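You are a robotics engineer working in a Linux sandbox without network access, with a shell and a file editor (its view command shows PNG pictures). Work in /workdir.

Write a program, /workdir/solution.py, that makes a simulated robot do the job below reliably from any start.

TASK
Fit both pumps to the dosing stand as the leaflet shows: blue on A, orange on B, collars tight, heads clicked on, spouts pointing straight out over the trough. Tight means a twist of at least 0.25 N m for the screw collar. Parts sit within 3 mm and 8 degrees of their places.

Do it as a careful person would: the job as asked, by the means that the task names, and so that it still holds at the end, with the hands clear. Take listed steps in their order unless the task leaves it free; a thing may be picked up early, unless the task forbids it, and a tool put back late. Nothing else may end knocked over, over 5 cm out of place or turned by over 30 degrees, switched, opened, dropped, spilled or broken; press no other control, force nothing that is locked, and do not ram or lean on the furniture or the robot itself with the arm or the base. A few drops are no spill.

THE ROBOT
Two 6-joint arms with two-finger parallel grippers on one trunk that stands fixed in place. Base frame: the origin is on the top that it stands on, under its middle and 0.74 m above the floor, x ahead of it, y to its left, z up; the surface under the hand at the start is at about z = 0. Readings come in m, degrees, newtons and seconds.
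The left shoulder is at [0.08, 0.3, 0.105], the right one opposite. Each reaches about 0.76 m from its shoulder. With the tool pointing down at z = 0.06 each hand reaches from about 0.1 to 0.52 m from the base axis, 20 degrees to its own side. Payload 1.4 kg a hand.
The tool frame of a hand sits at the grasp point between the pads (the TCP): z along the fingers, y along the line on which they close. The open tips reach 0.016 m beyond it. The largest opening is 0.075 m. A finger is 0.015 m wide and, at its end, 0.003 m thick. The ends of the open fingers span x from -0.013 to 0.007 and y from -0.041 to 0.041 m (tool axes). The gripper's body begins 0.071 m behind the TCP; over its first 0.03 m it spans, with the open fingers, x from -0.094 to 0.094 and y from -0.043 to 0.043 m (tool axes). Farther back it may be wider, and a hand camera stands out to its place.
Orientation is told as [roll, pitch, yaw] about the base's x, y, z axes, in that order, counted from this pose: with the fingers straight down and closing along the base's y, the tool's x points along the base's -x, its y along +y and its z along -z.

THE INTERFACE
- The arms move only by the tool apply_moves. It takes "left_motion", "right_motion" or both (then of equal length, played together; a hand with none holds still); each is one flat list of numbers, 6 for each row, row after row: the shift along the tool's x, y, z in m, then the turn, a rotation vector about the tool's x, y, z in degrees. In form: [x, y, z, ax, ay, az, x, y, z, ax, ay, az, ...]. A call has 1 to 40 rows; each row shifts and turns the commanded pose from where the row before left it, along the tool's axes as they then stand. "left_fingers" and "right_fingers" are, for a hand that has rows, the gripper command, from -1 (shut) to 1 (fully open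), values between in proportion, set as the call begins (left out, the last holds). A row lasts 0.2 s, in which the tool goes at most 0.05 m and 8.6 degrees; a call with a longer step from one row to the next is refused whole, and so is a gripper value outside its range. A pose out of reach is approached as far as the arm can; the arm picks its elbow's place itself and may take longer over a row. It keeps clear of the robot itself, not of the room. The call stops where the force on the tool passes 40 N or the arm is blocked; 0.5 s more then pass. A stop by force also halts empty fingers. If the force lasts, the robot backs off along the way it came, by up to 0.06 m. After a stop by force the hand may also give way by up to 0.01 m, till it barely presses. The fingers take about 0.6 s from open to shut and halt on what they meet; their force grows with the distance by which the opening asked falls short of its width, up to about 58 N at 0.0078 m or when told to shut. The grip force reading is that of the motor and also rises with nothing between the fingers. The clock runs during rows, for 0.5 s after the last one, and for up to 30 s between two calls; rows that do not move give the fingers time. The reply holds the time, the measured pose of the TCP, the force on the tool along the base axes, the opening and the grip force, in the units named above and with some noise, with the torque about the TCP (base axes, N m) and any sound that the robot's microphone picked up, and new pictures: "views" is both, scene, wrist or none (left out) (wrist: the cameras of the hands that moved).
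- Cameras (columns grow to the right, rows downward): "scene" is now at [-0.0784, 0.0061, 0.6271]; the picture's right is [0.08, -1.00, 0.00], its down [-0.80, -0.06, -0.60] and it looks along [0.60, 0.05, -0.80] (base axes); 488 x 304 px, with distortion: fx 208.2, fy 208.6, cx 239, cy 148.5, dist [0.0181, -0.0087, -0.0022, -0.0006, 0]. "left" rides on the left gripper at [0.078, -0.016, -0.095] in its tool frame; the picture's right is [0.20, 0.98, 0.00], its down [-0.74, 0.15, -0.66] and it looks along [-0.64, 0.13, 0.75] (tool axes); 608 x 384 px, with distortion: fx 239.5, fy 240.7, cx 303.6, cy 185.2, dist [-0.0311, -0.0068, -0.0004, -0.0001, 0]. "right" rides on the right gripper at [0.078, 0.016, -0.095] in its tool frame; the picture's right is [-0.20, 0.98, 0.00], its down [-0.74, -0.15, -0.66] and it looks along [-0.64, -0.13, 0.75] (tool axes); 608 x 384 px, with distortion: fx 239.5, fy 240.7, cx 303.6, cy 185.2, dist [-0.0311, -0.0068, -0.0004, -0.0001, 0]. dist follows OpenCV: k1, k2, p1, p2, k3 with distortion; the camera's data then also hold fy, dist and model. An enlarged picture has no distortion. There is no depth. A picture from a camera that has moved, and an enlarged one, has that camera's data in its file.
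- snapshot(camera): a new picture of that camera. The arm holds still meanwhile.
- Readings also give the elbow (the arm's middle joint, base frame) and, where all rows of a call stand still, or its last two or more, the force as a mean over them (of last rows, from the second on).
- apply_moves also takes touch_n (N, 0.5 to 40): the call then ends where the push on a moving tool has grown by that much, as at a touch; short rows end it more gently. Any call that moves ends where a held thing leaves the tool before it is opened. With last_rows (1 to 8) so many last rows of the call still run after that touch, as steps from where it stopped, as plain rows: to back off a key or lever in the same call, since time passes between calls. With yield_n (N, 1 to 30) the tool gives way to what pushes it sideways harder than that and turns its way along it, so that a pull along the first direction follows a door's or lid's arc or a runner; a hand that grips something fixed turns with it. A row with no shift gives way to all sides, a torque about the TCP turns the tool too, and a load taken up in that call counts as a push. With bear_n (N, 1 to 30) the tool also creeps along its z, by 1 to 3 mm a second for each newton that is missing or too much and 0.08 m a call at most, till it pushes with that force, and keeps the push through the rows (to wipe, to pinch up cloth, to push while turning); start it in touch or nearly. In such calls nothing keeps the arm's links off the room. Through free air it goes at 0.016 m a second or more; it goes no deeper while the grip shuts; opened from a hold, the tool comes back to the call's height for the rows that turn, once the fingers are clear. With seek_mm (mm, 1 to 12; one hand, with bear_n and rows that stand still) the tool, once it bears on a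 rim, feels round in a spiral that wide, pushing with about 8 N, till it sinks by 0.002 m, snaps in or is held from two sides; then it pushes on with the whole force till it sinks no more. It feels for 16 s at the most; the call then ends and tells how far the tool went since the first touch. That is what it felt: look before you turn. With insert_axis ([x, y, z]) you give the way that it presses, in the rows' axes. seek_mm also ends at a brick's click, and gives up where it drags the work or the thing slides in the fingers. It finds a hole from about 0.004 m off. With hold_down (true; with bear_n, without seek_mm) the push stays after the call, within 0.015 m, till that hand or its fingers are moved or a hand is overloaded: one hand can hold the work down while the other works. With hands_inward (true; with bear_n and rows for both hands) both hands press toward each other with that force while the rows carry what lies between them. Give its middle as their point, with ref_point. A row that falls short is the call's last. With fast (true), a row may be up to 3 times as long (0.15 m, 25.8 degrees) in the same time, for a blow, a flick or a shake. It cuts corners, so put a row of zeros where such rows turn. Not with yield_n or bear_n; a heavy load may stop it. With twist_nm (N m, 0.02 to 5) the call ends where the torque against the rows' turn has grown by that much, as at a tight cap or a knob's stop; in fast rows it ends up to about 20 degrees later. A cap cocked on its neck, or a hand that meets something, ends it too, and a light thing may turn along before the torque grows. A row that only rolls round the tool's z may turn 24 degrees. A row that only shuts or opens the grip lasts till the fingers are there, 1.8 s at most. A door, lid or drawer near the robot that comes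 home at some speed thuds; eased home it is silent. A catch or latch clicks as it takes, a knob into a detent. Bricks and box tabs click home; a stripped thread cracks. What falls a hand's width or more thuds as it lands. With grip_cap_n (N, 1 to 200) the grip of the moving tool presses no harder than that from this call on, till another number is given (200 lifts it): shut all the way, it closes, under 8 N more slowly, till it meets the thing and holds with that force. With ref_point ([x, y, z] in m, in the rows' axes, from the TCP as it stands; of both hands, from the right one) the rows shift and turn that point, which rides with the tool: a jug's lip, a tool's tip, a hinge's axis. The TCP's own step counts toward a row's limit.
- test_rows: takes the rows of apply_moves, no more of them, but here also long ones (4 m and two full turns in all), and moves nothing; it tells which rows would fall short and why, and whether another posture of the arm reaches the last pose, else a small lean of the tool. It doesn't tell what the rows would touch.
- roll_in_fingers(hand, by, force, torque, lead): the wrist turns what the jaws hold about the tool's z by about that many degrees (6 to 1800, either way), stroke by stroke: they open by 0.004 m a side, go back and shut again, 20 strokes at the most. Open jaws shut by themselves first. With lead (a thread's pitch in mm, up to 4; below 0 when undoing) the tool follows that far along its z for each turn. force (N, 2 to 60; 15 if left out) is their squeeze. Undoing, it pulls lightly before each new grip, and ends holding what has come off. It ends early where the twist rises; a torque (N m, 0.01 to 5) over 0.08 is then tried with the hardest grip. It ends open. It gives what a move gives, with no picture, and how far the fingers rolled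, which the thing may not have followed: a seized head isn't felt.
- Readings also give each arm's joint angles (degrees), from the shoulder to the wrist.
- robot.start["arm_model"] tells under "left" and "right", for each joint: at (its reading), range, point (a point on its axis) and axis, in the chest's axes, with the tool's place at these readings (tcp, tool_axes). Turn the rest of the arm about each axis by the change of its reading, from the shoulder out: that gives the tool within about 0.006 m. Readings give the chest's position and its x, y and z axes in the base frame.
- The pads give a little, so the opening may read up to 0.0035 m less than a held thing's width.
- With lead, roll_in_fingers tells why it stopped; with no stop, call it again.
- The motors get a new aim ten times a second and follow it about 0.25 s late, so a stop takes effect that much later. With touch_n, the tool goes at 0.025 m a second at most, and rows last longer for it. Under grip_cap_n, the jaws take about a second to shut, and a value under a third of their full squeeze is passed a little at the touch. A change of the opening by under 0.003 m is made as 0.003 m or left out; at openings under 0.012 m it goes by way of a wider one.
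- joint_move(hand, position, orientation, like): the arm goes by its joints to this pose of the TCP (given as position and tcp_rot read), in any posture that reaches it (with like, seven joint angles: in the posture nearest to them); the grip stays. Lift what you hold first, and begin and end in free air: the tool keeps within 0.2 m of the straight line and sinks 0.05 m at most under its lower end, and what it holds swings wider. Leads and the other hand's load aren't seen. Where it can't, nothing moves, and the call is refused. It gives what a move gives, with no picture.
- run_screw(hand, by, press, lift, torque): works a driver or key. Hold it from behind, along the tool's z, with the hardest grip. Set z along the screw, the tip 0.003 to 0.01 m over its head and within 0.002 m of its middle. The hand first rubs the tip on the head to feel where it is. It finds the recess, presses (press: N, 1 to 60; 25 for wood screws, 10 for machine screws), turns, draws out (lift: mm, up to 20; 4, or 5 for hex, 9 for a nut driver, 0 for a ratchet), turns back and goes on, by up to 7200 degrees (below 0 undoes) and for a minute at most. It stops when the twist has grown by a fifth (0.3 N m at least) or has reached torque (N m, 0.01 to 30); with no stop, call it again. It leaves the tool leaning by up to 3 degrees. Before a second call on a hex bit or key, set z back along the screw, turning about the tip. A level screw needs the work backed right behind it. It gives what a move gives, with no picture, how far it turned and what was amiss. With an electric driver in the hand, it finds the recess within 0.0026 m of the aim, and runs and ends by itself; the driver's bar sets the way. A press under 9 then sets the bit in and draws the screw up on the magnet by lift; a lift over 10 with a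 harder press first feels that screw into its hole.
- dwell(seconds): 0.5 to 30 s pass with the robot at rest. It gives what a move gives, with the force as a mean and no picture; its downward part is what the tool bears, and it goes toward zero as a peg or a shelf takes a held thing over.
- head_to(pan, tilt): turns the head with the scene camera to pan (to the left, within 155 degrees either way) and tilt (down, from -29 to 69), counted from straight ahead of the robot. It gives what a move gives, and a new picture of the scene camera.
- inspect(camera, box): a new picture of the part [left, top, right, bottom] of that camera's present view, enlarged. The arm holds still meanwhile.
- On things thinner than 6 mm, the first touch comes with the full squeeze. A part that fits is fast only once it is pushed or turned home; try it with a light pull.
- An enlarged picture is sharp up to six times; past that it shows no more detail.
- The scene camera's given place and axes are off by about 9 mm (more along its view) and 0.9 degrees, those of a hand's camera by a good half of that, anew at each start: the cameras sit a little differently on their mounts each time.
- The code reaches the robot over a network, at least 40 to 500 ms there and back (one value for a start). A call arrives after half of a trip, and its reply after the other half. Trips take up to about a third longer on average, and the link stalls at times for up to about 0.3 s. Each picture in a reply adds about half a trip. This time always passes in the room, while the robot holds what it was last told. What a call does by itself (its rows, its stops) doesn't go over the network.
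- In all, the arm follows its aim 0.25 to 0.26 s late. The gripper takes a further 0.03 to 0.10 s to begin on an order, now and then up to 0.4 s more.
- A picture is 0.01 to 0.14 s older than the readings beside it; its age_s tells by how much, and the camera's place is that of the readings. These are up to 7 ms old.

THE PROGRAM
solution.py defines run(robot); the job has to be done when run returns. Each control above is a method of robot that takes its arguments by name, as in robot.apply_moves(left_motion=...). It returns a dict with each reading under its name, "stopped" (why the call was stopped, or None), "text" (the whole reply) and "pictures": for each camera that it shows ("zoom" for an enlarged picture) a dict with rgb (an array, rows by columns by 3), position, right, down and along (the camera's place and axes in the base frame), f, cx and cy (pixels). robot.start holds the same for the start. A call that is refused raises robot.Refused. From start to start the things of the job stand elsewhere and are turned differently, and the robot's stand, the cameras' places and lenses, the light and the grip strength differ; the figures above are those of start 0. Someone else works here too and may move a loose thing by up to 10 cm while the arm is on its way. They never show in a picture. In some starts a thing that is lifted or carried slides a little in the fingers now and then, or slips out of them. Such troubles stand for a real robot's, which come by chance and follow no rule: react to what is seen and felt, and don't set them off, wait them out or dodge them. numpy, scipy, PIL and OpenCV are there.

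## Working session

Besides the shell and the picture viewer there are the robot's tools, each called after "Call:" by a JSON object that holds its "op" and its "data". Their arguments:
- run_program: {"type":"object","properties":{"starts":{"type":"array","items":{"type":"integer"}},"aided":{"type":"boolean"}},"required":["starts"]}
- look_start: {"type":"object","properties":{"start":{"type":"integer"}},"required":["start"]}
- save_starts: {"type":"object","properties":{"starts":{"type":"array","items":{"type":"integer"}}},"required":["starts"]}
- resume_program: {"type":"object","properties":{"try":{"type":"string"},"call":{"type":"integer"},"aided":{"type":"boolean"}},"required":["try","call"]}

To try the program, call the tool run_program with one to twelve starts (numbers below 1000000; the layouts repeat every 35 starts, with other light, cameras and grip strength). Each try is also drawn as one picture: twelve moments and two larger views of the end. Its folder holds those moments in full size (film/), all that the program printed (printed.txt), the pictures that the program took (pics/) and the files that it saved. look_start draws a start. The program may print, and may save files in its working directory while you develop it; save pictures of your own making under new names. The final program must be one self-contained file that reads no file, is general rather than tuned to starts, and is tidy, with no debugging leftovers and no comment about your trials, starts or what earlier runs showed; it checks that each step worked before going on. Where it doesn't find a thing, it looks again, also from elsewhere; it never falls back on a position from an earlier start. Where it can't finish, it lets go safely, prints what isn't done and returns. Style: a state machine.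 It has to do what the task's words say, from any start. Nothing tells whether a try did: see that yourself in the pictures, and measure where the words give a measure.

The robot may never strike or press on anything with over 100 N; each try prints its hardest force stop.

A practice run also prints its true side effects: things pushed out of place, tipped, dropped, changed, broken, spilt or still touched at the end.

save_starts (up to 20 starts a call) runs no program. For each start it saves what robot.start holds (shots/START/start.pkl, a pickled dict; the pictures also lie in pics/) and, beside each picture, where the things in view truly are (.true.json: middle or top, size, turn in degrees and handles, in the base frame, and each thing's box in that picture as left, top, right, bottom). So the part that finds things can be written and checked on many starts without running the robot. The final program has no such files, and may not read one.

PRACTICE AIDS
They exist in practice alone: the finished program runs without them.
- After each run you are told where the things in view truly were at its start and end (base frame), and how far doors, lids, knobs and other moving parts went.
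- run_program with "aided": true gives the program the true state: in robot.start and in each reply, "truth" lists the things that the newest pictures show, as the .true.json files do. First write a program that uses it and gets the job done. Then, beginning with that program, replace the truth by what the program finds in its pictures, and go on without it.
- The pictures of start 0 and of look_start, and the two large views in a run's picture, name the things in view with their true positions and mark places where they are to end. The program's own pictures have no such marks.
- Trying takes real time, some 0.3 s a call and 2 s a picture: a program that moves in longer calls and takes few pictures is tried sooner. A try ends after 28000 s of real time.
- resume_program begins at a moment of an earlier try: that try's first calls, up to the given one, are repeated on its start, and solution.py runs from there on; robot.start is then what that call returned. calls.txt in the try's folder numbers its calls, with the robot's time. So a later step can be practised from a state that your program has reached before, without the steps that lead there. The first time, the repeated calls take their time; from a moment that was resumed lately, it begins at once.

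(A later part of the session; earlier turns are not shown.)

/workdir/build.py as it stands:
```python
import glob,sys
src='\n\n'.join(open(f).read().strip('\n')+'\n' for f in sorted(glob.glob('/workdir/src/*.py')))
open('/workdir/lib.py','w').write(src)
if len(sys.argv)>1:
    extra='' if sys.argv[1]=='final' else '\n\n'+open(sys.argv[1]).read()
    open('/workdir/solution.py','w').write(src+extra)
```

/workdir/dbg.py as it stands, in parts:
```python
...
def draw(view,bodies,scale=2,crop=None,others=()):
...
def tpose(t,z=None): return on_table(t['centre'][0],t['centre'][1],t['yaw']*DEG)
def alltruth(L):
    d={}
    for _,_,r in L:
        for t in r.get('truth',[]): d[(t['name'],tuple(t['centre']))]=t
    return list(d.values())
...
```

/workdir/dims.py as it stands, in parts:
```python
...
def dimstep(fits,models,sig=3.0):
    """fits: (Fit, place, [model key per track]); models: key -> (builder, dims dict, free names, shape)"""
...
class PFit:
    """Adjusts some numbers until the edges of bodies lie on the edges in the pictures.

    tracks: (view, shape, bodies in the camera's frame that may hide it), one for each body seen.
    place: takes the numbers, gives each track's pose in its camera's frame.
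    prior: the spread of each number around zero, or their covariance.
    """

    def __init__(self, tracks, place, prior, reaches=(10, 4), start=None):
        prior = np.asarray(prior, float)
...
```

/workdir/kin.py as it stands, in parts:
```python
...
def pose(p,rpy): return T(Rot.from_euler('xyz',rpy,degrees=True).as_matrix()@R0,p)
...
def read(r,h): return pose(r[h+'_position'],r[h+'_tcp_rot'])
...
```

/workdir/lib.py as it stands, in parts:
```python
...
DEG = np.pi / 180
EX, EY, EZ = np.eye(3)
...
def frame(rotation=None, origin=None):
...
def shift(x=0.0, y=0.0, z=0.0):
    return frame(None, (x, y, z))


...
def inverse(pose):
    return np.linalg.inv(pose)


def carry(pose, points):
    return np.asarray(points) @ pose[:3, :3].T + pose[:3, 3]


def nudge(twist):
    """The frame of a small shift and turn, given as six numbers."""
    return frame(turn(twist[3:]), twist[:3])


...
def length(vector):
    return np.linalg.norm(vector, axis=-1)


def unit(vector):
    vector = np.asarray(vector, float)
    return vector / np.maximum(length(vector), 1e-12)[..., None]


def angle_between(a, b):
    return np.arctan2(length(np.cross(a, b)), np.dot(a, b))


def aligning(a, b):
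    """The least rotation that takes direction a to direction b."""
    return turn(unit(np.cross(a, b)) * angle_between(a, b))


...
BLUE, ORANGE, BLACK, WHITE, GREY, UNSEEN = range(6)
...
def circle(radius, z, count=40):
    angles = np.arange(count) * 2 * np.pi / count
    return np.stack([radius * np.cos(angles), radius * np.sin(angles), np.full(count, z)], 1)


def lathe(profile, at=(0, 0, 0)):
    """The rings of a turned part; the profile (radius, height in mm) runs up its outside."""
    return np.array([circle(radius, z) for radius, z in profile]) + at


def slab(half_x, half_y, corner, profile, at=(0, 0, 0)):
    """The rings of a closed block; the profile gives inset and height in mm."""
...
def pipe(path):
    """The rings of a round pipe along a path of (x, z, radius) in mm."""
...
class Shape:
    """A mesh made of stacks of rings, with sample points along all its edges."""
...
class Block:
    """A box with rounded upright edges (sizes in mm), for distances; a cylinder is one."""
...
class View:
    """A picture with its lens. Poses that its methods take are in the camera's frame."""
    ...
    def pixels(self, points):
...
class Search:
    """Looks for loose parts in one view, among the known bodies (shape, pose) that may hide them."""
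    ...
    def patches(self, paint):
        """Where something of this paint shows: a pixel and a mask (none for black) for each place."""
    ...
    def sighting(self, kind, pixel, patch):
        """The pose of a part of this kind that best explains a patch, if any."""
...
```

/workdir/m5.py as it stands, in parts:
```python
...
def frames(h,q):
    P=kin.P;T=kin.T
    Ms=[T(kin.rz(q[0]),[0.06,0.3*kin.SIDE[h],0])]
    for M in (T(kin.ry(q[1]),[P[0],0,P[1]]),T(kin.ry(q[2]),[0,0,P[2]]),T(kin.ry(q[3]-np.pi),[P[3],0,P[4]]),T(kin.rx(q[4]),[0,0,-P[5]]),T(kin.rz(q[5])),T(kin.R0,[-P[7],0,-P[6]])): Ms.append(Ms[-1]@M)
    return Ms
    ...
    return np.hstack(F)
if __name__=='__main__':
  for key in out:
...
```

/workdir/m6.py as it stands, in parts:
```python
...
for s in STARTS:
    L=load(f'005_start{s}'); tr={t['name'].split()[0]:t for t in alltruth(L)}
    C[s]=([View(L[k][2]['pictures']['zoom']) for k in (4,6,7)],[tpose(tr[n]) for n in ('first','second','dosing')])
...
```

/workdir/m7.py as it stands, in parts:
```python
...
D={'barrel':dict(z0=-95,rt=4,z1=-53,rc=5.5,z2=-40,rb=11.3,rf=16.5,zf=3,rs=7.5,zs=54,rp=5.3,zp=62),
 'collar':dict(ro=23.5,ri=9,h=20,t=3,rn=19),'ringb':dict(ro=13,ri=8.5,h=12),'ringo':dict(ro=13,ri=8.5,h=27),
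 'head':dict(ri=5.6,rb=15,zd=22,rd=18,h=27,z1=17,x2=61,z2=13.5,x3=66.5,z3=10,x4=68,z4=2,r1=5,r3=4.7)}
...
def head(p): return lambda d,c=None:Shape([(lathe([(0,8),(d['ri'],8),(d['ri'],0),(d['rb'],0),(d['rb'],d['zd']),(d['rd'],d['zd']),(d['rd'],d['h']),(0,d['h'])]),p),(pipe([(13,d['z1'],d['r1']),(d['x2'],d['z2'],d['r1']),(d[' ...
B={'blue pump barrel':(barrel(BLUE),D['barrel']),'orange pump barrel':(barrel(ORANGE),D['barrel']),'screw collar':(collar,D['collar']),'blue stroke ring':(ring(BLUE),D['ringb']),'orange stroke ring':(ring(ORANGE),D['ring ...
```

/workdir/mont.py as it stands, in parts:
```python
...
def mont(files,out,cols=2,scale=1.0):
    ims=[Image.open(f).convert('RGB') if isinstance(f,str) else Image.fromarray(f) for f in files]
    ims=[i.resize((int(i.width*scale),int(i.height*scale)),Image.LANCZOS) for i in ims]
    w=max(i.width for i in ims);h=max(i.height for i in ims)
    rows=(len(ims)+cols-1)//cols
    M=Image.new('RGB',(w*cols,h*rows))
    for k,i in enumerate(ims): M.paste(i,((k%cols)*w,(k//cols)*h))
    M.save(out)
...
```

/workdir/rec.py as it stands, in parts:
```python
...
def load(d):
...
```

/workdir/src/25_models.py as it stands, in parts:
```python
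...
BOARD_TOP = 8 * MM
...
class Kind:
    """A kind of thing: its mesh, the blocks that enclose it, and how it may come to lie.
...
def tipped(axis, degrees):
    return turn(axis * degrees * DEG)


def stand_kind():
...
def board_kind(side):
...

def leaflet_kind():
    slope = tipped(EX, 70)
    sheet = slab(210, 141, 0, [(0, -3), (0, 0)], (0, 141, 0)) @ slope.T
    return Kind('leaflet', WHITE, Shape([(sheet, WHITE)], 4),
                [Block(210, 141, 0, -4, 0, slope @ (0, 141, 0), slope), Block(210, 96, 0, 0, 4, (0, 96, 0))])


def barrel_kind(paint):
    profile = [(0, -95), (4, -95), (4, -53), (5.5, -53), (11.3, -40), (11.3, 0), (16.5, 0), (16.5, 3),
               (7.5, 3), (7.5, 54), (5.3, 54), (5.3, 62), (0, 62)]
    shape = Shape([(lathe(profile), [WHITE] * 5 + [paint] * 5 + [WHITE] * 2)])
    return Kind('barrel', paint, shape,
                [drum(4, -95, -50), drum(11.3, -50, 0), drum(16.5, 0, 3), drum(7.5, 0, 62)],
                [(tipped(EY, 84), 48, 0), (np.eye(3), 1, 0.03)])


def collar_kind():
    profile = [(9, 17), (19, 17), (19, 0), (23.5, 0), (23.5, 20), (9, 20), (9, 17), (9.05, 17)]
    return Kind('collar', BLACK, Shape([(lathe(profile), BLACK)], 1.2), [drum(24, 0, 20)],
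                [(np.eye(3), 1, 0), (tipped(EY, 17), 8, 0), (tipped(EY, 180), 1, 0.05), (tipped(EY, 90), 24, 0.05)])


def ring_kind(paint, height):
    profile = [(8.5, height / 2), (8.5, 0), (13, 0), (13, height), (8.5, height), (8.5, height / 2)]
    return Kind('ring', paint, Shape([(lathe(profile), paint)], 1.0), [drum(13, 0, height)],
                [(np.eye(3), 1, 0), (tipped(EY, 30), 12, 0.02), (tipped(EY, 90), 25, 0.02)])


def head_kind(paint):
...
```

View /workdir/v/a.png

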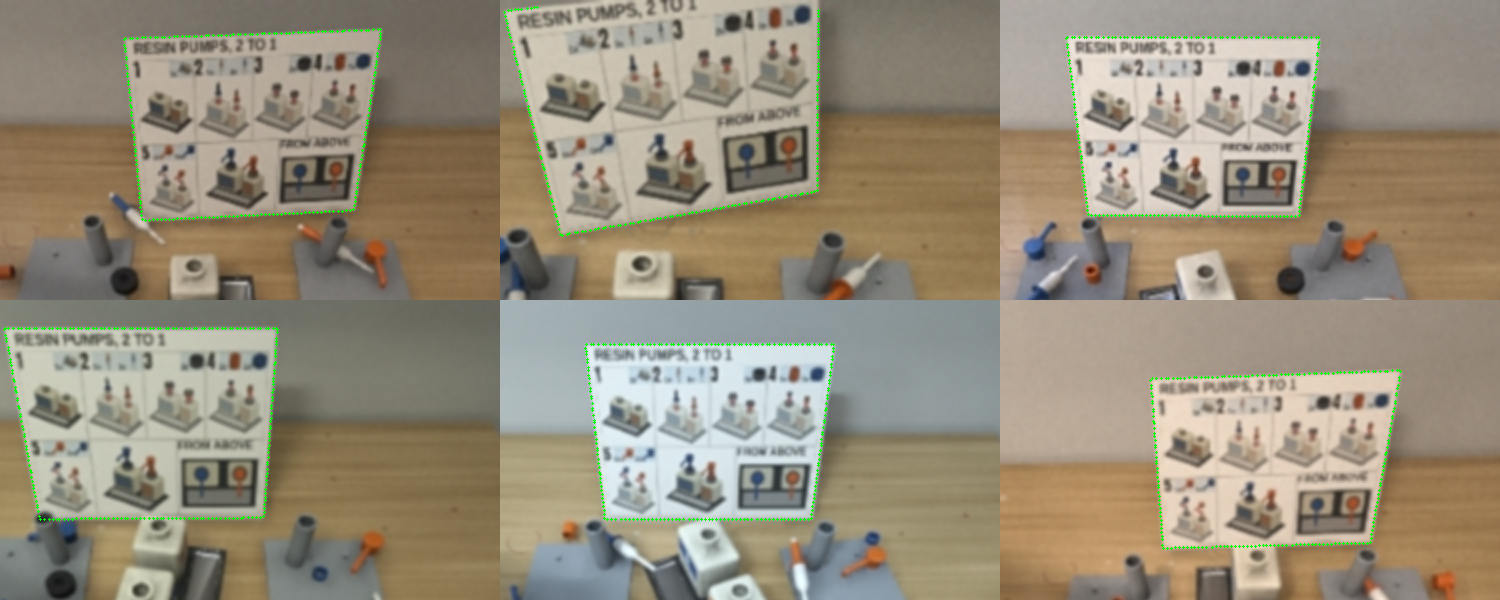

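```bash
cd /workdir && python3 - <<'E'
import re
s=open('src/25_models.py').read()
a=s.index('def leaflet_kind'); b=s.index('def barrel_kind')
s=s[:a]+'''def leaflet_kind():
    slope, middle = tipped(EX, 60.3), (0, -19.5, 133.4)
    sheet = slab(211, 151.2, 0, [(0, -1), (0, 0)]) @ slope.T + middle
    return Kind('leaflet', WHITE, Shape([(sheet, WHITE)], 4), [Block(211, 152, 0, -40, 0, middle, slope)])


'''+s[b:]
open('src/25_models.py','w').write(s)
E
cat > t.py <<'E'
from dims import *
import pickle,time,sys
SC=pickle.load(open('v/scenecal0.5.pkl','rb'))
FK={'dosing':stand_kind(),'first':board_kind(1),'second':board_kind(-1),'pump':leaflet_kind()}
PK={'blue pump barrel':barrel_kind(BLUE),'orange pump barrel':barrel_kind(ORANGE),'screw collar':collar_kind(),'blue stroke ring':ring_kind(BLUE,12),'orange stroke ring':ring_kind(ORANGE,27),'blue pump head':head_kind(BLUE),'orange pump head':head_kind(ORANGE)}
def setup(s):
    L=load(f'005_start{s}'); T=alltruth(L); tr={t['name'].split()[0]:t for t in T}
    known=[(FK[n].shape,tpose(tr[n])) for n in FK]
    def ground(p):
        on=np.zeros(p.shape[:-1],bool)
        for n in ('first','second'):
            on|=(np.abs(carry(inverse(tpose(tr[n])),p)[...,:2])<(.095,.1)).all(-1)
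        return on*BOARD_TOP
    return L,T,known,ground
if __name__=='__main__':
  out={}
  for s in map(int,sys.argv[1:]):
    L,T,known,ground=setup(s); t0=time.time(); S=[]
    for k in (4,5,6):
        v=View(L[k][2]['pictures']['zoom']); w=View(L[3][2]['pictures']['scene']); v.pose=w.told@nudge(SC[s][:6])@inverse(w.told)@v.told
        se=Search(v,known,ground)
        for paint in (BLUE,ORANGE,BLACK):
            for px,patch in se.patches(paint):
                R=[(se.sighting(K,px,patch),n) for n,K in PK.items() if K.paint==paint]; R=sorted([r for r in R if r[0]],key=lambda r:-r[0].score)
                if not R: continue
                g,n=R[0]; c=carry(g.pose,PK[n].shape.middle)
                t=min([t for t in T if t['name']==n],key=lambda t:length(c-t['centre']))
                S.append((n,g.score,g.pose,length(c-t['centre'])))
                e=length(c-t['centre'])*1000; ti=angle_between(g.pose[:3,2],EZ)/DEG
                if e>4 or abs(ti-t['tilt'])>8 or g.score<0.8: print(s,k,'%-20s'%n,' '.join('%.2f'%r[0].score for r in R),((c-t['centre'])*1000).round(1),'tilt %.0f/%d'%(ti,t['tilt']))
    out[s]=S; print(s,len(S),'%.1f s'%(time.time()-t0))
    pickle.dump(S,open(f'v/sight{s}.pkl','wb'))
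E
python3 build.py; (python3 t.py 0 1 2 3 4 5 > v/o1 &  python3 t.py 9 10 13 15 17 18 > v/o2; wait); cat v/o1 v/o2
```

```text
0 4 screw collar         0.66 [-227.5  182.3    5.4] tilt 90/0
0 4 screw collar         0.77 [-0.6 -0.2 -0.1] tilt 2/0
0 4 screw collar         0.81 [-37.4 463.2   7. ] tilt 96/0
0 4 screw collar         0.50 [-92.5 441.2  -6.2] tilt 6/0
0 4 screw collar         0.63 [-128.8  190.2    5. ] tilt 35/16
0 5 orange pump barrel   0.77 0.45 0.45 [-5.5  4.6  9.1] tilt 67/83
0 5 screw collar         0.78 [-0.7 -0.5  0.3] tilt 1/0
0 5 screw collar         0.22 [-241.7  160.6    5.8] tilt 87/0
0 5 screw collar         0.68 [  14.4 -177.7   16.8] tilt 77/16
0 5 screw collar         0.67 [-129.6  190.5    5.7] tilt 36/16
0 6 orange pump barrel   0.74 0.50 0.46 [-5.6  3.5  8.4] tilt 67/83
0 6 screw collar         0.56 [-151.4 -155.8    7.7] tilt 89/16
0 6 screw collar         0.43 [  16.3 -177.6   16.6] tilt 80/16
0 6 screw collar         0.45 [ -20.5 -400.7    9. ] tilt 102/16
0 6 screw collar         0.63 [-203.4 -105.9   -0.7] tilt 35/0
0 27 4.9 s
1 4 blue pump barrel     0.82 0.60 0.58 [ 10.3   6.4 -10.5] tilt 69/83
1 4 screw collar         0.50 [-97.3 123.6   5.2] tilt 90/0
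1 4 screw collar         0.77 [-0.7  0.1  0.1] tilt 1/0
1 4 screw collar         0.77 [103.6 407.2   7.1] tilt 84/0
1 4 screw collar         0.64 [127.5  39.4   8.7] tilt 26/0
1 4 screw collar         0.66 [122.6 429.8   5.9] tilt 93/0
1 5 blue pump barrel     0.90 0.61 0.54 [ 7.6  3.9 -4.4] tilt 61/83
1 5 screw collar         0.78 [-0.4  0.4 -0.1] tilt 1/0
1 5 screw collar         0.62 [129.   39.6   8.3] tilt 24/0
1 5 screw collar         0.64 [  74.6 -166.     5.9] tilt 87/0
1 5 screw collar         0.60 [165.9  84.7  13.9] tilt 88/0
1 6 screw collar         0.69 [-108.2 -168.7    5.5] tilt 89/0
1 6 screw collar         0.61 [ 76.2 174.6   5.8] tilt 88/0
1 6 screw collar         0.61 [  47.1 -172.3    5.8] tilt 88/0
1 6 screw collar         0.43 [  27.5 -407.3    7. ] tilt 77/0
1 27 4.9 s
2 4 blue pump barrel     0.84 0.41 0.36 [-5.3  1.5  2.9] tilt 78/83
2 4 screw collar         0.54 [-165.2  172.    -3.8] tilt 11/0
2 4 screw collar         0.78 [ 54.7 429.4   6.5] tilt 85/0
2 4 screw collar         0.78 [-0.5  0.  -0. ] tilt 1/0
2 4 screw collar         0.42 [ -4.4 407.7  -5.5] tilt 20/0
2 4 screw collar         0.50 [-119.4  421.2    6.2] tilt 84/0
2 5 blue pump barrel     0.84 0.40 0.35 [-4.9  1.5  2.6] tilt 79/83
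2 5 orange pump barrel   0.90 0.62 0.60 [-6.2 -1.4  9.2] tilt 72/83
2 5 screw collar         0.37 [-175.1  137.8    5.9] tilt 81/0
2 5 screw collar         0.79 [-0.7 -0.   0.2] tilt 2/0
2 5 screw collar         0.64 [143.4 138.9   4.4] tilt 164/0
2 5 screw collar         0.45 [ 24.  119.1  14.7] tilt 85/0
2 6 screw collar         0.49 [-237.1 -160.2    8.1] tilt 91/15
2 6 screw collar         0.50 [193.7 185.1   9.4] tilt 68/15
2 6 screw collar         0.60 [-193.7 -420.2    7.9] tilt 96/15
2 6 screw collar         0.67 [-217.    93.3    8.5] tilt 73/15
2 27 4.8 s
3 4 blue pump barrel     0.81 0.47 0.46 [0.1 4.3 1.7] tilt 67/83
3 4 blue stroke ring     0.82 0.42 0.31 [ 72.8 495.8   7.4] tilt 45/0
3 4 screw collar         0.53 [-230.7  106.7   -5.2] tilt 5/0
3 4 screw collar         0.75 [111.2  13.7   4.2] tilt 12/0
3 4 screw collar         0.78 [-22.1 370.    6.8] tilt 84/0
3 4 screw collar         0.80 [-15.9 379.5   6.8] tilt 86/0
3 5 blue stroke ring     0.71 0.39 0.37 [ 72.6 496.    7.4] tilt 45/0
3 5 orange pump barrel   0.89 0.50 0.32 [-2.8 -3.2 -3.3] tilt 94/97
3 5 screw collar         0.73 [111.9  13.8   2.8] tilt 11/0
3 5 screw collar         0.50 [  67.9 -192.7   -4.1] tilt 16/0
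3 5 screw collar         0.54 [  20.8 -198.7    6.5] tilt 82/0
3 6 orange pump barrel   0.84 0.41 0.25 [-3.4 -1.3 -0. ] tilt 89/97
3 6 screw collar         0.46 [-143.6 -150.9    5.5] tilt 89/0
3 6 screw collar         0.60 [  51.3 -207.3    5.6] tilt 90/0
3 6 screw collar         0.53 [  19.3 -202.3    7.4] tilt 75/0
3 6 screw collar         0.47 [  -8.2 -393.7    7. ] tilt 77/0
3 28 5.2 s
4 4 orange stroke ring   0.82 0.69 0.33 [-4.3 -1.8  4.3] tilt 25/90
4 4 screw collar         0.58 [-124.3  161.3    8.7] tilt 104/15
4 4 screw collar         0.59 [162.4   2.8  12.6] tilt 34/15
4 4 screw collar         0.31 [-33.6 425.6   2.7] tilt 27/15
4 4 screw collar         0.79 [ 86.7 429.8   9. ] tilt 84/15
4 4 screw collar         0.60 [203.2  19.9   5.4] tilt 27/15
4 5 blue pump barrel     0.93 0.64 0.56 [ 3.   2.6 -0.8] tilt 86/89
4 5 orange stroke ring   0.83 0.68 0.24 [-4.2 -2.1  4.1] tilt 23/90
4 5 screw collar         0.28 [-141.4  115.1    7.5] tilt 89/15
4 5 screw collar         0.52 [159.5   3.   12.3] tilt 29/15
4 5 screw collar         0.64 [194.   16.5   8.6] tilt 6/15
4 5 screw collar         0.51 [ 41.3 131.3   7.6] tilt 18/15
4 6 orange pump barrel   0.91 0.50 0.39 [2.7 0.2 2.4] tilt 91/83
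4 6 screw collar         0.49 [-124.8  -92.7    7.2] tilt 91/20
4 6 screw collar         0.79 [-0.4 -0.7  0.6] tilt 18/20
4 6 screw collar         0.46 [181.2 -85.2  14.8] tilt 90/20
4 6 screw collar         0.60 [-12.1 139.3   7.3] tilt 98/20
4 6 screw collar         0.45 [  18.9 -349.1    7.1] tilt 98/20
4 27 4.9 s
5 4 screw collar         0.73 [-167.1  238.6    5.7] tilt 91/0
5 4 screw collar         0.80 [-0.9 -0.4  0.7] tilt 3/0
5 4 screw collar         0.50 [-130.   518.     5.6] tilt 89/0
5 4 screw collar         0.49 [-61.7 194.3  12.2] tilt 95/0
5 4 screw collar         0.75 [ 30.2 516.5   6.7] tilt 85/0
5 5 blue pump barrel     0.36 0.24 0.00 [  62.1 -433.3    3. ] tilt 86/78
5 5 orange pump barrel   0.83 0.68 0.54 [3.8 1.5 1.1] tilt 73/83
5 5 screw collar         0.79 [-167.3  238.1    5.5] tilt 90/0
5 5 screw collar         0.50 [-61.9 193.6  14.3] tilt 99/0
5 5 screw collar         0.63 [-74.9 120.9   8.2] tilt 115/0
5 6 orange pump barrel   0.84 0.79 0.52 [-2.2  5.   8.6] tilt 76/83
5 6 screw collar         0.77 [-1.9 -0.3  1.8] tilt 2/0
5 6 screw collar         0.55 [-138.1 -103.5    5.9] tilt 88/0
5 6 screw collar         0.61 [-75.  121.    8.3] tilt 115/0
5 6 screw collar         0.48 [  -3.6 -347.6    6.8] tilt 102/0
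5 26 4.4 s
9 4 blue pump head       0.75 0.73 0.46 [131.7 -61.8  -2.7] tilt 10/0
9 4 screw collar         0.52 [-187.2  198.1   -5.3] tilt 9/0
9 4 screw collar         0.70 [198.1   5.8   6.7] tilt 82/0
9 4 screw collar         0.79 [-0.  -0.1 -0.1] tilt 1/0
9 4 screw collar         0.60 [-129.1  460.8    5.8] tilt 93/0
9 4 screw collar         0.54 [-25.4 429.3  -0.9] tilt 21/0
9 5 blue pump barrel     0.74 0.70 0.42 [ 6.9  1.  -3.7] tilt 1/3
9 5 screw collar         0.57 [-198.3  178.9    7.1] tilt 76/0
9 5 screw collar         0.80 [-0.1 -0.1 -0. ] tilt 1/0
9 5 screw collar         0.55 [219.1  13.1   5.4] tilt 88/0
9 5 screw collar         0.63 [109.3  99.7  13.4] tilt 92/0
9 6 orange pump head     0.62 0.52 0.14 [-4.9 -2.5 13.3] tilt 166/11
9 6 screw collar         0.54 [ -93.7 -337.     5.4] tilt 82/0
9 6 screw collar         0.57 [  22.1 -134.9   -0.5] tilt 24/0
9 6 screw collar         0.67 [-178.3   48.4    6.9] tilt 78/0
9 6 screw collar         0.40 [-142.9  -56.7    6.1] tilt 87/0
9 25 4.2 s
10 4 screw collar         0.49 [-197.4  167.7   -4.6] tilt 7/0
10 4 screw collar         0.79 [-0.7 -0.2 -0. ] tilt 2/0
10 4 screw collar         0.61 [91.8 75.1 13.5] tilt 86/0
10 4 screw collar         0.80 [ 10.3 436.4   6.9] tilt 96/0
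10 4 screw collar         0.47 [-52.6 405.7  -0.4] tilt 21/0
10 5 orange pump head     0.67 0.26 0.15 [ 0.9 -1.   0. ] tilt 4/0
10 5 orange stroke ring   0.67 0.60 0.26 [-2.2 -4.4  2.3] tilt 109/90
10 5 screw collar         0.79 [-0.6 -0.2 -0.1] tilt 2/0
10 5 screw collar         0.62 [90.9 75.4 13.6] tilt 88/0
10 5 screw collar         0.52 [-19.1 117.9   6.3] tilt 19/0
10 5 screw collar         0.20 [-199.5  111.1    6.6] tilt 105/0
10 5 screw collar         0.18 [-22.6  41.4  15.8] tilt 90/15
10 6 orange pump head     0.66 0.25 0.14 [ 1.  -1.1 -0.1] tilt 3/0
10 6 screw collar         0.51 [-155.8   50.7    7.8] tilt 88/15
10 6 screw collar         0.63 [-116.6 -217.3    7.6] tilt 92/15
10 6 screw collar         0.44 [ -14.2 -186.9    7.8] tilt 98/15
10 6 screw collar         0.66 [-135.7 -133.7   -0.8] tilt 13/0
10 25 4.3 s
13 4 screw collar         0.57 [-79.2 183.8  -4.1] tilt 6/18
13 4 screw collar         0.51 [ 37.9 114.2  15. ] tilt 97/18
13 4 screw collar         0.60 [-37.  427.2   7.2] tilt 84/18
13 4 screw collar         0.74 [ -59.1 -181.9    7.5] tilt 82/18
13 4 screw collar         0.72 [211.2  48.    5.5] tilt 21/18
13 5 screw collar         0.62 [-78.6 176.    7.3] tilt 99/18
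13 5 screw collar         0.52 [ 39.1 107.4  15.8] tilt 80/18
13 5 screw collar         0.41 [-103.1    4.8    5.5] tilt 92/0
13 5 screw collar         0.73 [211.3  47.9   5.7] tilt 21/18
13 6 screw collar         0.61 [-88.1  -8.8   5.6] tilt 92/0
13 6 screw collar         0.65 [ -48.6 -269.6    6.9] tilt 84/0
13 6 screw collar         0.67 [  55.3 -149.4    7.5] tilt 83/18
13 6 screw collar         0.72 [ -59.3 -181.4    7.5] tilt 83/18
13 25 4.3 s
15 4 screw collar         0.55 [-166.2  177.2    6.1] tilt 90/0
15 4 screw collar         0.79 [-0.1  0.2 -0. ] tilt 1/0
15 4 screw collar         0.79 [ 33.8 442.3   7. ] tilt 84/0
15 4 screw collar         0.56 [-127.9  447.4    6.4] tilt 85/0
15 4 screw collar         0.40 [ 59.3 545.4  -2.7] tilt 23/0
15 5 screw collar         0.59 [-174.1  178.4    6.2] tilt 101/0
15 5 screw collar         0.80 [-0.1  0.2 -0.1] tilt 1/0
15 5 screw collar         0.68 [-50.5 185.6   6.5] tilt 72/0
15 5 screw collar         0.45 [144.6  20.3  14.7] tilt 70/0
15 6 screw collar         0.49 [-125.2  -32.7   -1.4] tilt 13/0
15 6 screw collar         0.68 [ -76.2 -292.2    5.4] tilt 90/0
15 6 screw collar         0.74 [-49.4 186.    6.8] tilt 68/0
15 6 screw collar         0.44 [  25.5 -262.8    7.1] tilt 77/0
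15 25 4.3 s
17 4 orange stroke ring   0.97 0.43 0.24 [-0.6 -0.4 -0.3] tilt 33/21
17 4 screw collar         0.59 [-195.5    3.8    5.8] tilt 90/0
17 4 screw collar         0.59 [-165.6  263.3    5.9] tilt 94/0
17 4 screw collar         0.79 [ -9.  252.8   6.8] tilt 85/0
17 4 screw collar         0.63 [ 30.  316.8   6.9] tilt 84/0
17 5 screw collar         0.50 [-214.8   11.1    7.5] tilt 92/14
17 5 screw collar         -0.05 [-216.4  -20.6    6.2] tilt 79/0
17 5 screw collar         0.70 [135.5 -34.    3.9] tilt 14/0
17 6 screw collar         0.66 [-201.7   -0.     7.3] tilt 92/14
17 6 screw collar         0.55 [ 34.  235.1   7.5] tilt 95/14
17 6 screw collar         0.69 [  71.8 -299.1    7.1] tilt 80/0
17 6 screw collar         0.46 [-79.2  33.5  14.7] tilt 88/14
17 26 4.6 s
18 4 screw collar         0.63 [-322.8  271.1    5.7] tilt 89/0
18 4 screw collar         0.49 [-83.4  22.7  14. ] tilt 98/0
18 4 screw collar         0.50 [-182.5  536.6   -5. ] tilt 5/0
18 4 screw collar         0.37 [-133.5 -131.5    5.9] tilt 93/0
18 5 screw collar         0.28 [-237.1   52.7    5.6] tilt 84/0
18 5 screw collar         0.69 [-354.6  212.1    6.9] tilt 106/0
18 5 screw collar         0.56 [-83.3  22.3  14.2] tilt 100/0
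18 6 screw collar         0.76 [-14.4  -1.4  14.8] tilt 63/0
18 6 screw collar         0.48 [-211.5   19.8    5.7] tilt 90/0
18 6 screw collar         0.55 [-178.4 -238.3    6. ] tilt 80/0
18 6 screw collar         0.56 [-118.3  123.2    7.1] tilt 101/0
18 24 3.8 s
```

```bash
cd /workdir && cp t.py m8.py && cat > m9.py <<'E'
from m8 import *
from m7 import B,D
items=[]
for s in STARTS:
    L,T,known,ground=setup(s); S=pickle.load(open(f'v/sight{s}.pkl','rb')); w=View(L[3][2]['pictures']['scene'])
    Z=[View(r['pictures']['zoom']) for n,a,r in L[7:17] if n=='inspect' and r['pictures']['zoom']['f']>1000]
    for v in Z: v.pose=w.told@nudge(SC[s][:6])@inverse(w.told)@v.told
    for t in T:
        if t['name'] not in PK: continue
        K=PK[t['name']]; c=[g for g in S if g[0]==t['name'] and length(carry(g[2],K.shape.middle)-t['centre'])<0.016]
        if not c: continue
        P=max(c,key=lambda g:g[1])[2].copy()
        z=P[:3,2]; ti=angle_between(z,EZ); tt=t['tilt']*DEG
        if abs(ti-tt)>25*DEG: continue
        zz=unit(z*[1,1,0])*np.sin(tt)+EZ*np.cos(tt); R=aligning(z,zz)@P[:3,:3]
        v=min(Z,key=lambda v:length(v.pixels(carry(inverse(v.pose),t['centre']))-[244,152]))
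        items.append(dict(s=s,n=t['name'],R=R,c=np.array(t['centre']),v=v,known=[(sh,inverse(v.pose)@Q) for sh,Q in known],x=None))
def go(names,rounds,free,show=12,crop=(500,330)):
    I=[i for i in items if i['n'] in names]
    for re in rounds:
        sh={n:B[n][0](B[n][1]) for n in names}; fits=[]
        for i in I:
            P=inverse(i['v'].pose)@frame(None,i['c']); Q=frame(i['R'])@shift(*-sh[i['n']].middle)
            place=lambda x,P=P,Q=Q:[P@nudge(x)@Q]
            f=PFit([(i['v'],sh[i['n']],i['known'])],place,[.0008,.0008,.0004,.012,.012,.1],(re,),i['x']); i['x']=f.values; i['f']=f
            fits.append((f,place,[i['n']]))
        o=dimstep(fits,{n:(B[n][0],B[n][1],free,sh[n]) for n in names},4)
    print(o,len(I))
    return [draw(i['v'],[(sh[i['n']],i['f'].poses[0])],2,crop,i['known']) for i in I[:show]]
if __name__=='__main__':
    ims=go(['blue pump barrel','orange pump barrel'],[14,10,10,8,6,6,4,4,4],list(D['barrel']),6,(600,420))
    mont(ims,'v/a.png',3)
E
rm v/a.png; python3 m9.py
```

```text
z0=-96.62 rt=3.73 z1=-51.77 rc=4.85 z2=-39.87 rb=11.49 rf=16.37 zf=3.20 rs=7.32 zs=49.81 rp=4.50 zp=58.78 rms 0.42 23
```

View /workdir/v/a.png

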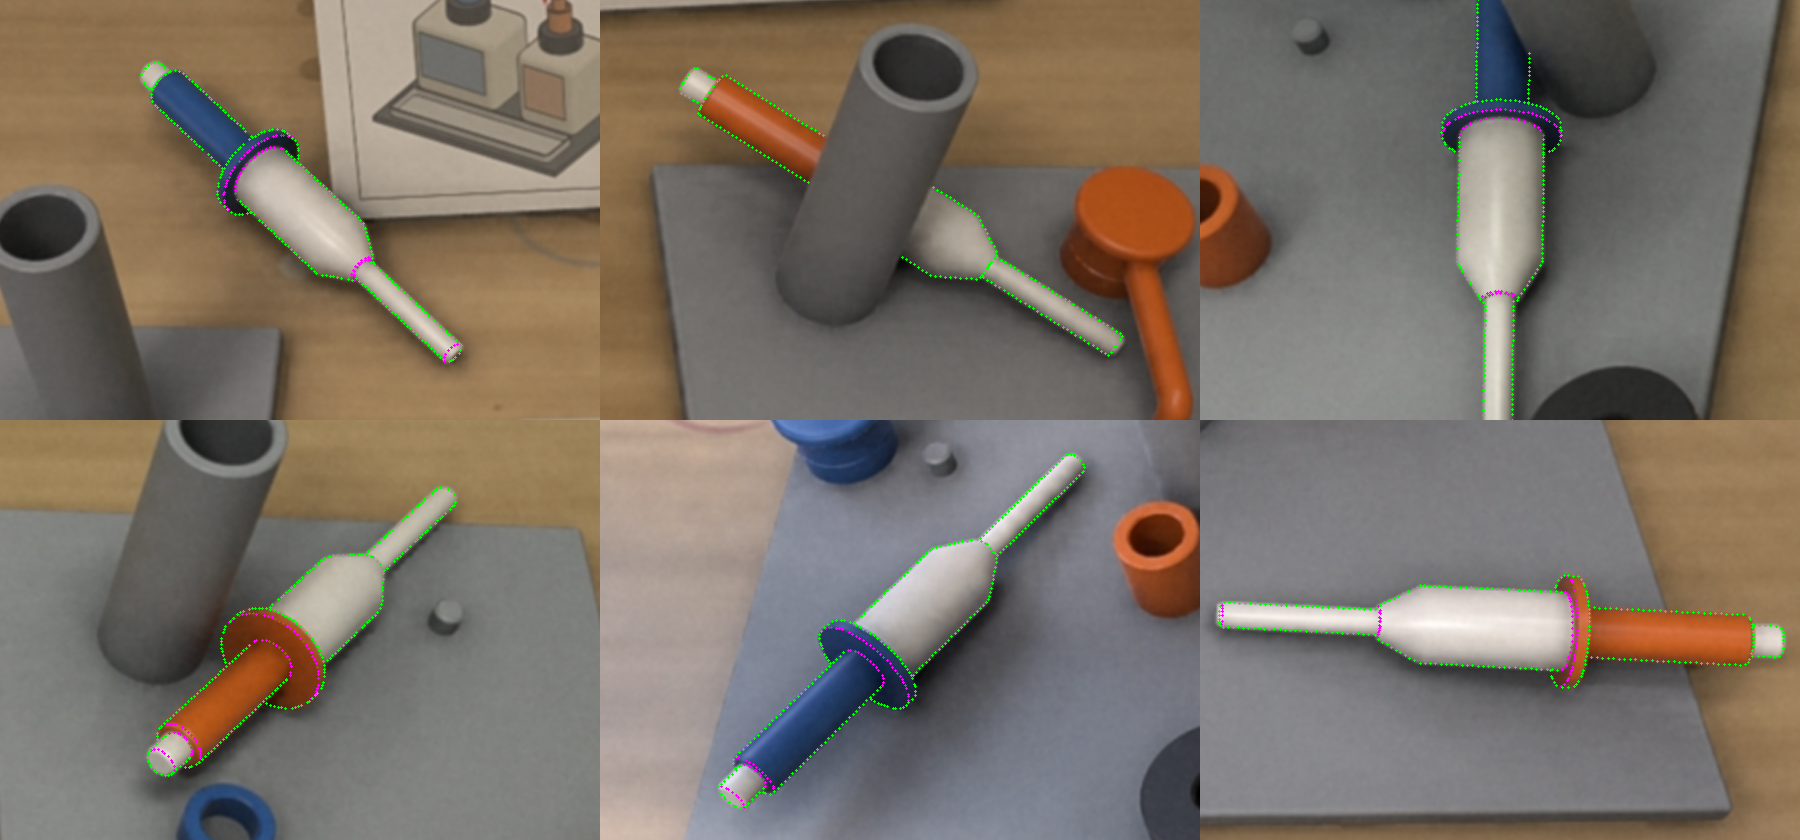

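```bash
cd /workdir && cat > t.py <<'E'
from m9 import *
ims=[]
for n in ['blue pump barrel','orange pump barrel']: go([n],[10,8,6,6,4,4,4],list(D['barrel']),0)
ims+=go(['screw collar'],[10,8,6,6,4,4,4],list(D['collar']),3,(260,260))
ims+=go(['blue stroke ring'],[10,8,6,6,4,4,4],list(D['ringb']),2,(260,260))
ims+=go(['orange stroke ring'],[10,8,6,6,4,4,4],list(D['ringo']),3,(260,260))
for n in ['blue pump head','orange pump head']: ims+=go([n],[10,8,6,6,4,4,4],list(D['head']),5,(260,260))
mont(ims,'v/a.png',6)
E
rm v/a.png; python3 t.py
```

```text
z0=-96.17 rt=3.75 z1=-52.17 rc=4.57 z2=-39.94? rb=11.53 rf=16.38 zf=3.18 rs=7.28 zs=49.80 rp=4.51 zp=58.73 rms 0.43 12
z0=-96.85 rt=3.73 z1=-51.70 rc=4.88 z2=-39.79? rb=11.45 rf=16.37 zf=3.22 rs=7.35 zs=49.72 rp=4.51 zp=58.75 rms 0.46 11
ro=23.60 ri=8.33 h=18.92 t=0.48 rn=19.02 rms 0.40 22
ro=12.88 ri=8.40 h=10.87 rms 0.33 12
ro=12.82 ri=8.23 h=26.20 rms 0.31 11
ri=5.60? rb=14.98 zd=24.73 rd=17.61 h=25.47 z1=17.31 x2=63.09? z2=15.30? x3=66.52? z3=12.54? x4=68.57 z4=3.74? r1=4.54 r3=4.50 rms 0.51 12
ri=5.14? rb=14.76 zd=25.37 rd=17.91 h=25.57 z1=17.68 x2=62.75? z2=15.62 x3=65.86? z3=13.77? x4=68.36 z4=4.37 r1=4.62 r3=4.59 rms 0.43 11
```

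View /workdir/v/a.png

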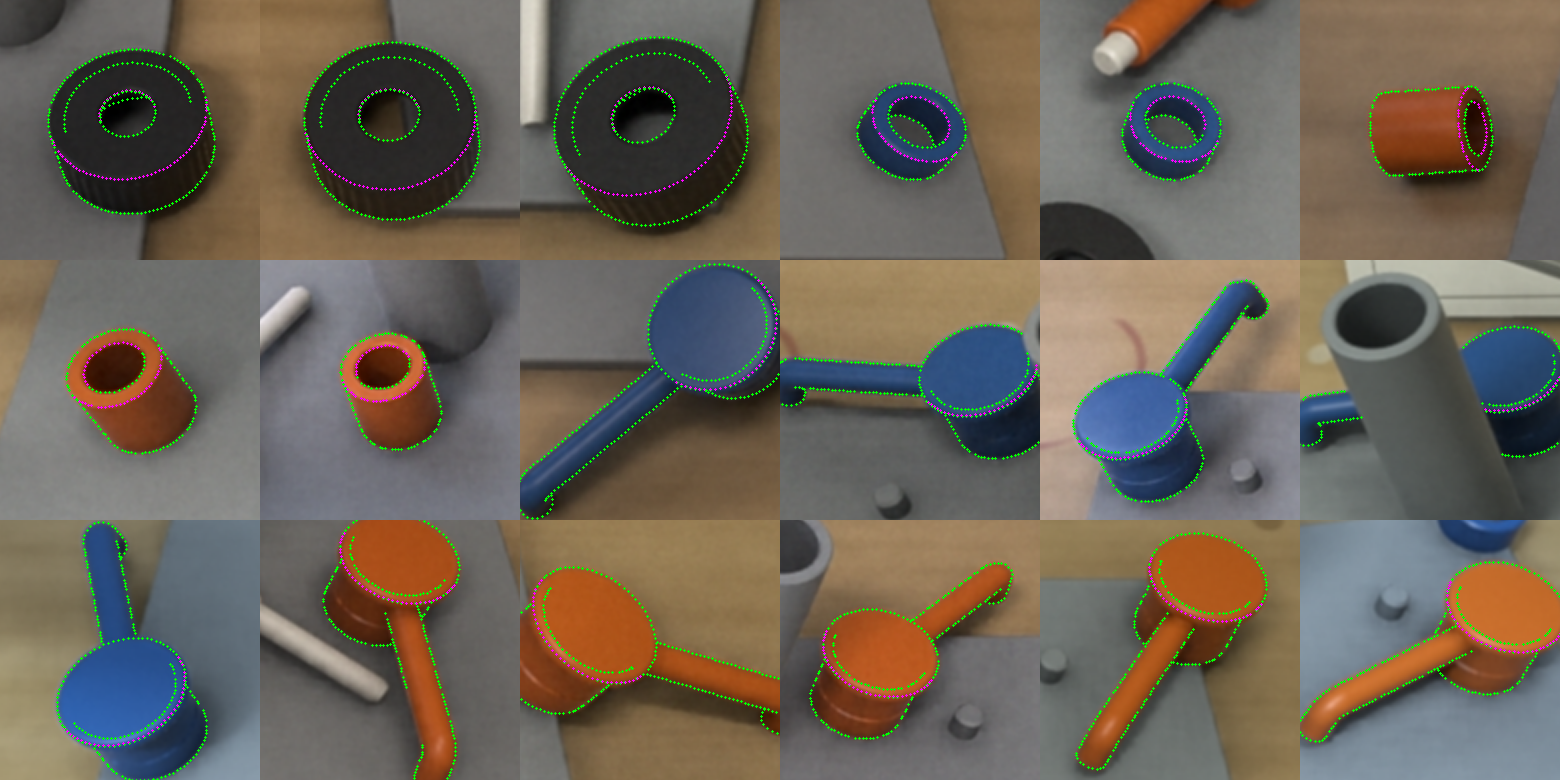

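```bash
cd /workdir && cat > t.py <<'E'
from m9 import *
D['head'].update(zd=22.5,h=25.6,rd=17.8,z1=17.5,x2=63,z2=15.5,x3=66.3,z3=13,x4=68.5,z4=4,r1=4.6,r3=4.5,rb=14.9)
go(['blue pump head','orange pump head'],[8,6,6,4,4,4],[k for k in D['head'] if k!='zd'],0)
ims=[]
for i in items:
    if 'head' in i['n'] and i['R'][2,2]<0.5:
        sh=B[i['n']][0](D['head']); ims.append(draw(i['v'],[(sh,i['f'].poses[0])],3,(560,420),i['known']))
        ims.append(cv2.resize(i['v'].rgb[82:222,150:337].astype(np.uint8),None,fx=3,fy=3,interpolation=cv2.INTER_CUBIC))
mont(ims,'v/a.png',2)
E
rm v/a.png; python3 t.py
```

```text
ri=5.15? rb=14.84 rd=17.65 h=25.37 z1=17.39 x2=63.00? z2=15.25 x3=66.19 z3=13.14? x4=68.52 z4=3.95 r1=4.59 r3=4.52 rms 0.47 23
```

View /workdir/v/a.png

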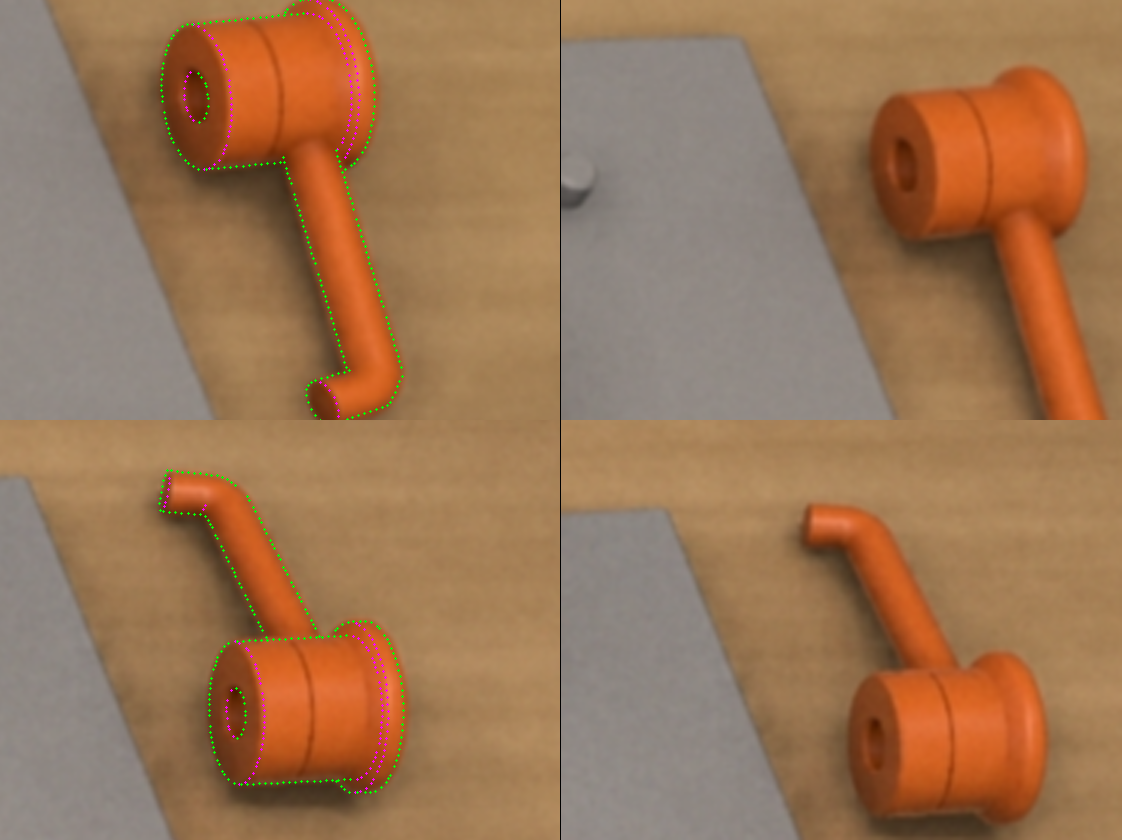

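```bash
cd /workdir
cat > t.py <<'E'
from m9 import *
import m7,kin
d=dict(z0=0.4,rb=14.9,za=21,r5=17.4,z5=22.7,r6=18,z6=24.5,r7=17.3,z7=26.2,r8=15.5,z1=18.2,x2=63,z2=16,x3=66.2,z3=13.9,x4=68.5,z4=4.7,r1=4.6,r3=4.5)
def head(p): return lambda d,c=None:Shape([(lathe([(0,9),(5.2,9),(5.2,d['z0']),(d['rb'],d['z0']),(d['rb'],d['za']),(d['r5'],d['z5']),(d['r6'],d['z6']),(d['r7'],d['z7']),(d['r8'],26.8),(0,26.8)]),p),(pipe([(13,d['z1'],d['r1']),(d['x2'],d['z2'],d['r1']),(d['x3'],d['z3'],d['r3']),(d['x4'],d['z4'],d['r3'])]),p)],1.2,c)
B['blue pump head']=(head(BLUE),d);B['orange pump head']=(head(ORANGE),d)
go(['blue pump head','orange pump head'],[8,6,6,4,4,4,3],['z0','rb','r5','r6','r7','z7','z1','z2','x3','x4','z4','r1','r3'],0)
L=load('005_start0')
w=L[3][2]['pictures']['scene'];z=L[9][2]['pictures']['zoom']
print({k:v for k,v in w.items() if k!='rgb'});print({k:v for k,v in z.items() if k!='rgb'},L[9][1],L[9][2].keys())
v=View(w); v.pose=v.told@nudge(SC[0][:6])
im=cv2.resize(w['rgb'],None,fx=3,fy=3,interpolation=cv2.INTER_CUBIC)
for x in np.arange(-0.1,0.81,0.1):
  for y in np.arange(-0.8,0.81,0.1):
    u=(v.pixels(carry(inverse(v.pose),[x,y,0]))+.5)*3; cv2.circle(im,tuple(map(int,u)),2,(255,0,0) if abs(x*y)<1e-9 else (0,255,0),-1)
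from m5 import frames
for h in ('left','right'):
  for M in frames(h,kin.ik(h,kin.read(L[3][2],h))):
    u=(v.pixels(carry(inverse(v.pose),M[:3,3]))+.5)*3; cv2.circle(im,tuple(map(int,u)),4,(0,255,255),-1)
mont([im],'v/a.png',1)
E
rm v/a.png; python3 t.py
```

```text
z0=-0.58 rb=14.73 r5=17.27 r6=17.85 r7=17.50 z7=25.43 z1=17.24 z2=15.31 x3=65.82 x4=68.70 z4=3.94 r1=4.57 r3=4.50 rms 0.43 23
{'position': array([-0.08,  0.  ,  0.62]), 'right': array([ 0., -1.,  0.]), 'down': array([-0.84, -0.  , -0.54]), 'along': array([ 0.54,  0.  , -0.84]), 'f': 208.2, 'cx': 239.0, 'cy': 148.5, 'fy': 208.6, 'dist': array([ 0.02, -0.01, -0.  , -0.  ,  0.  ]), 'model': 'radial', 'age_s': 0.04}
{'position': array([-0.08,  0.  ,  0.62]), 'right': array([ 0., -1.,  0.]), 'down': array([-0.84, -0.  , -0.54]), 'along': array([ 0.54,  0.  , -0.84]), 'f': 1208.7, 'cx': -334.7, 'cy': 105.4, 'age_s': 0.027} {'camera': 'scene', 'box': [296.74910370852837, 130.4268314768641, 381.4171037085284, 183.17083147686407]} dict_keys(['stopped', 'text', '5.81 times; it has an f, cx and cy of its own', 'truth', 'pictures', 'wall'])
```

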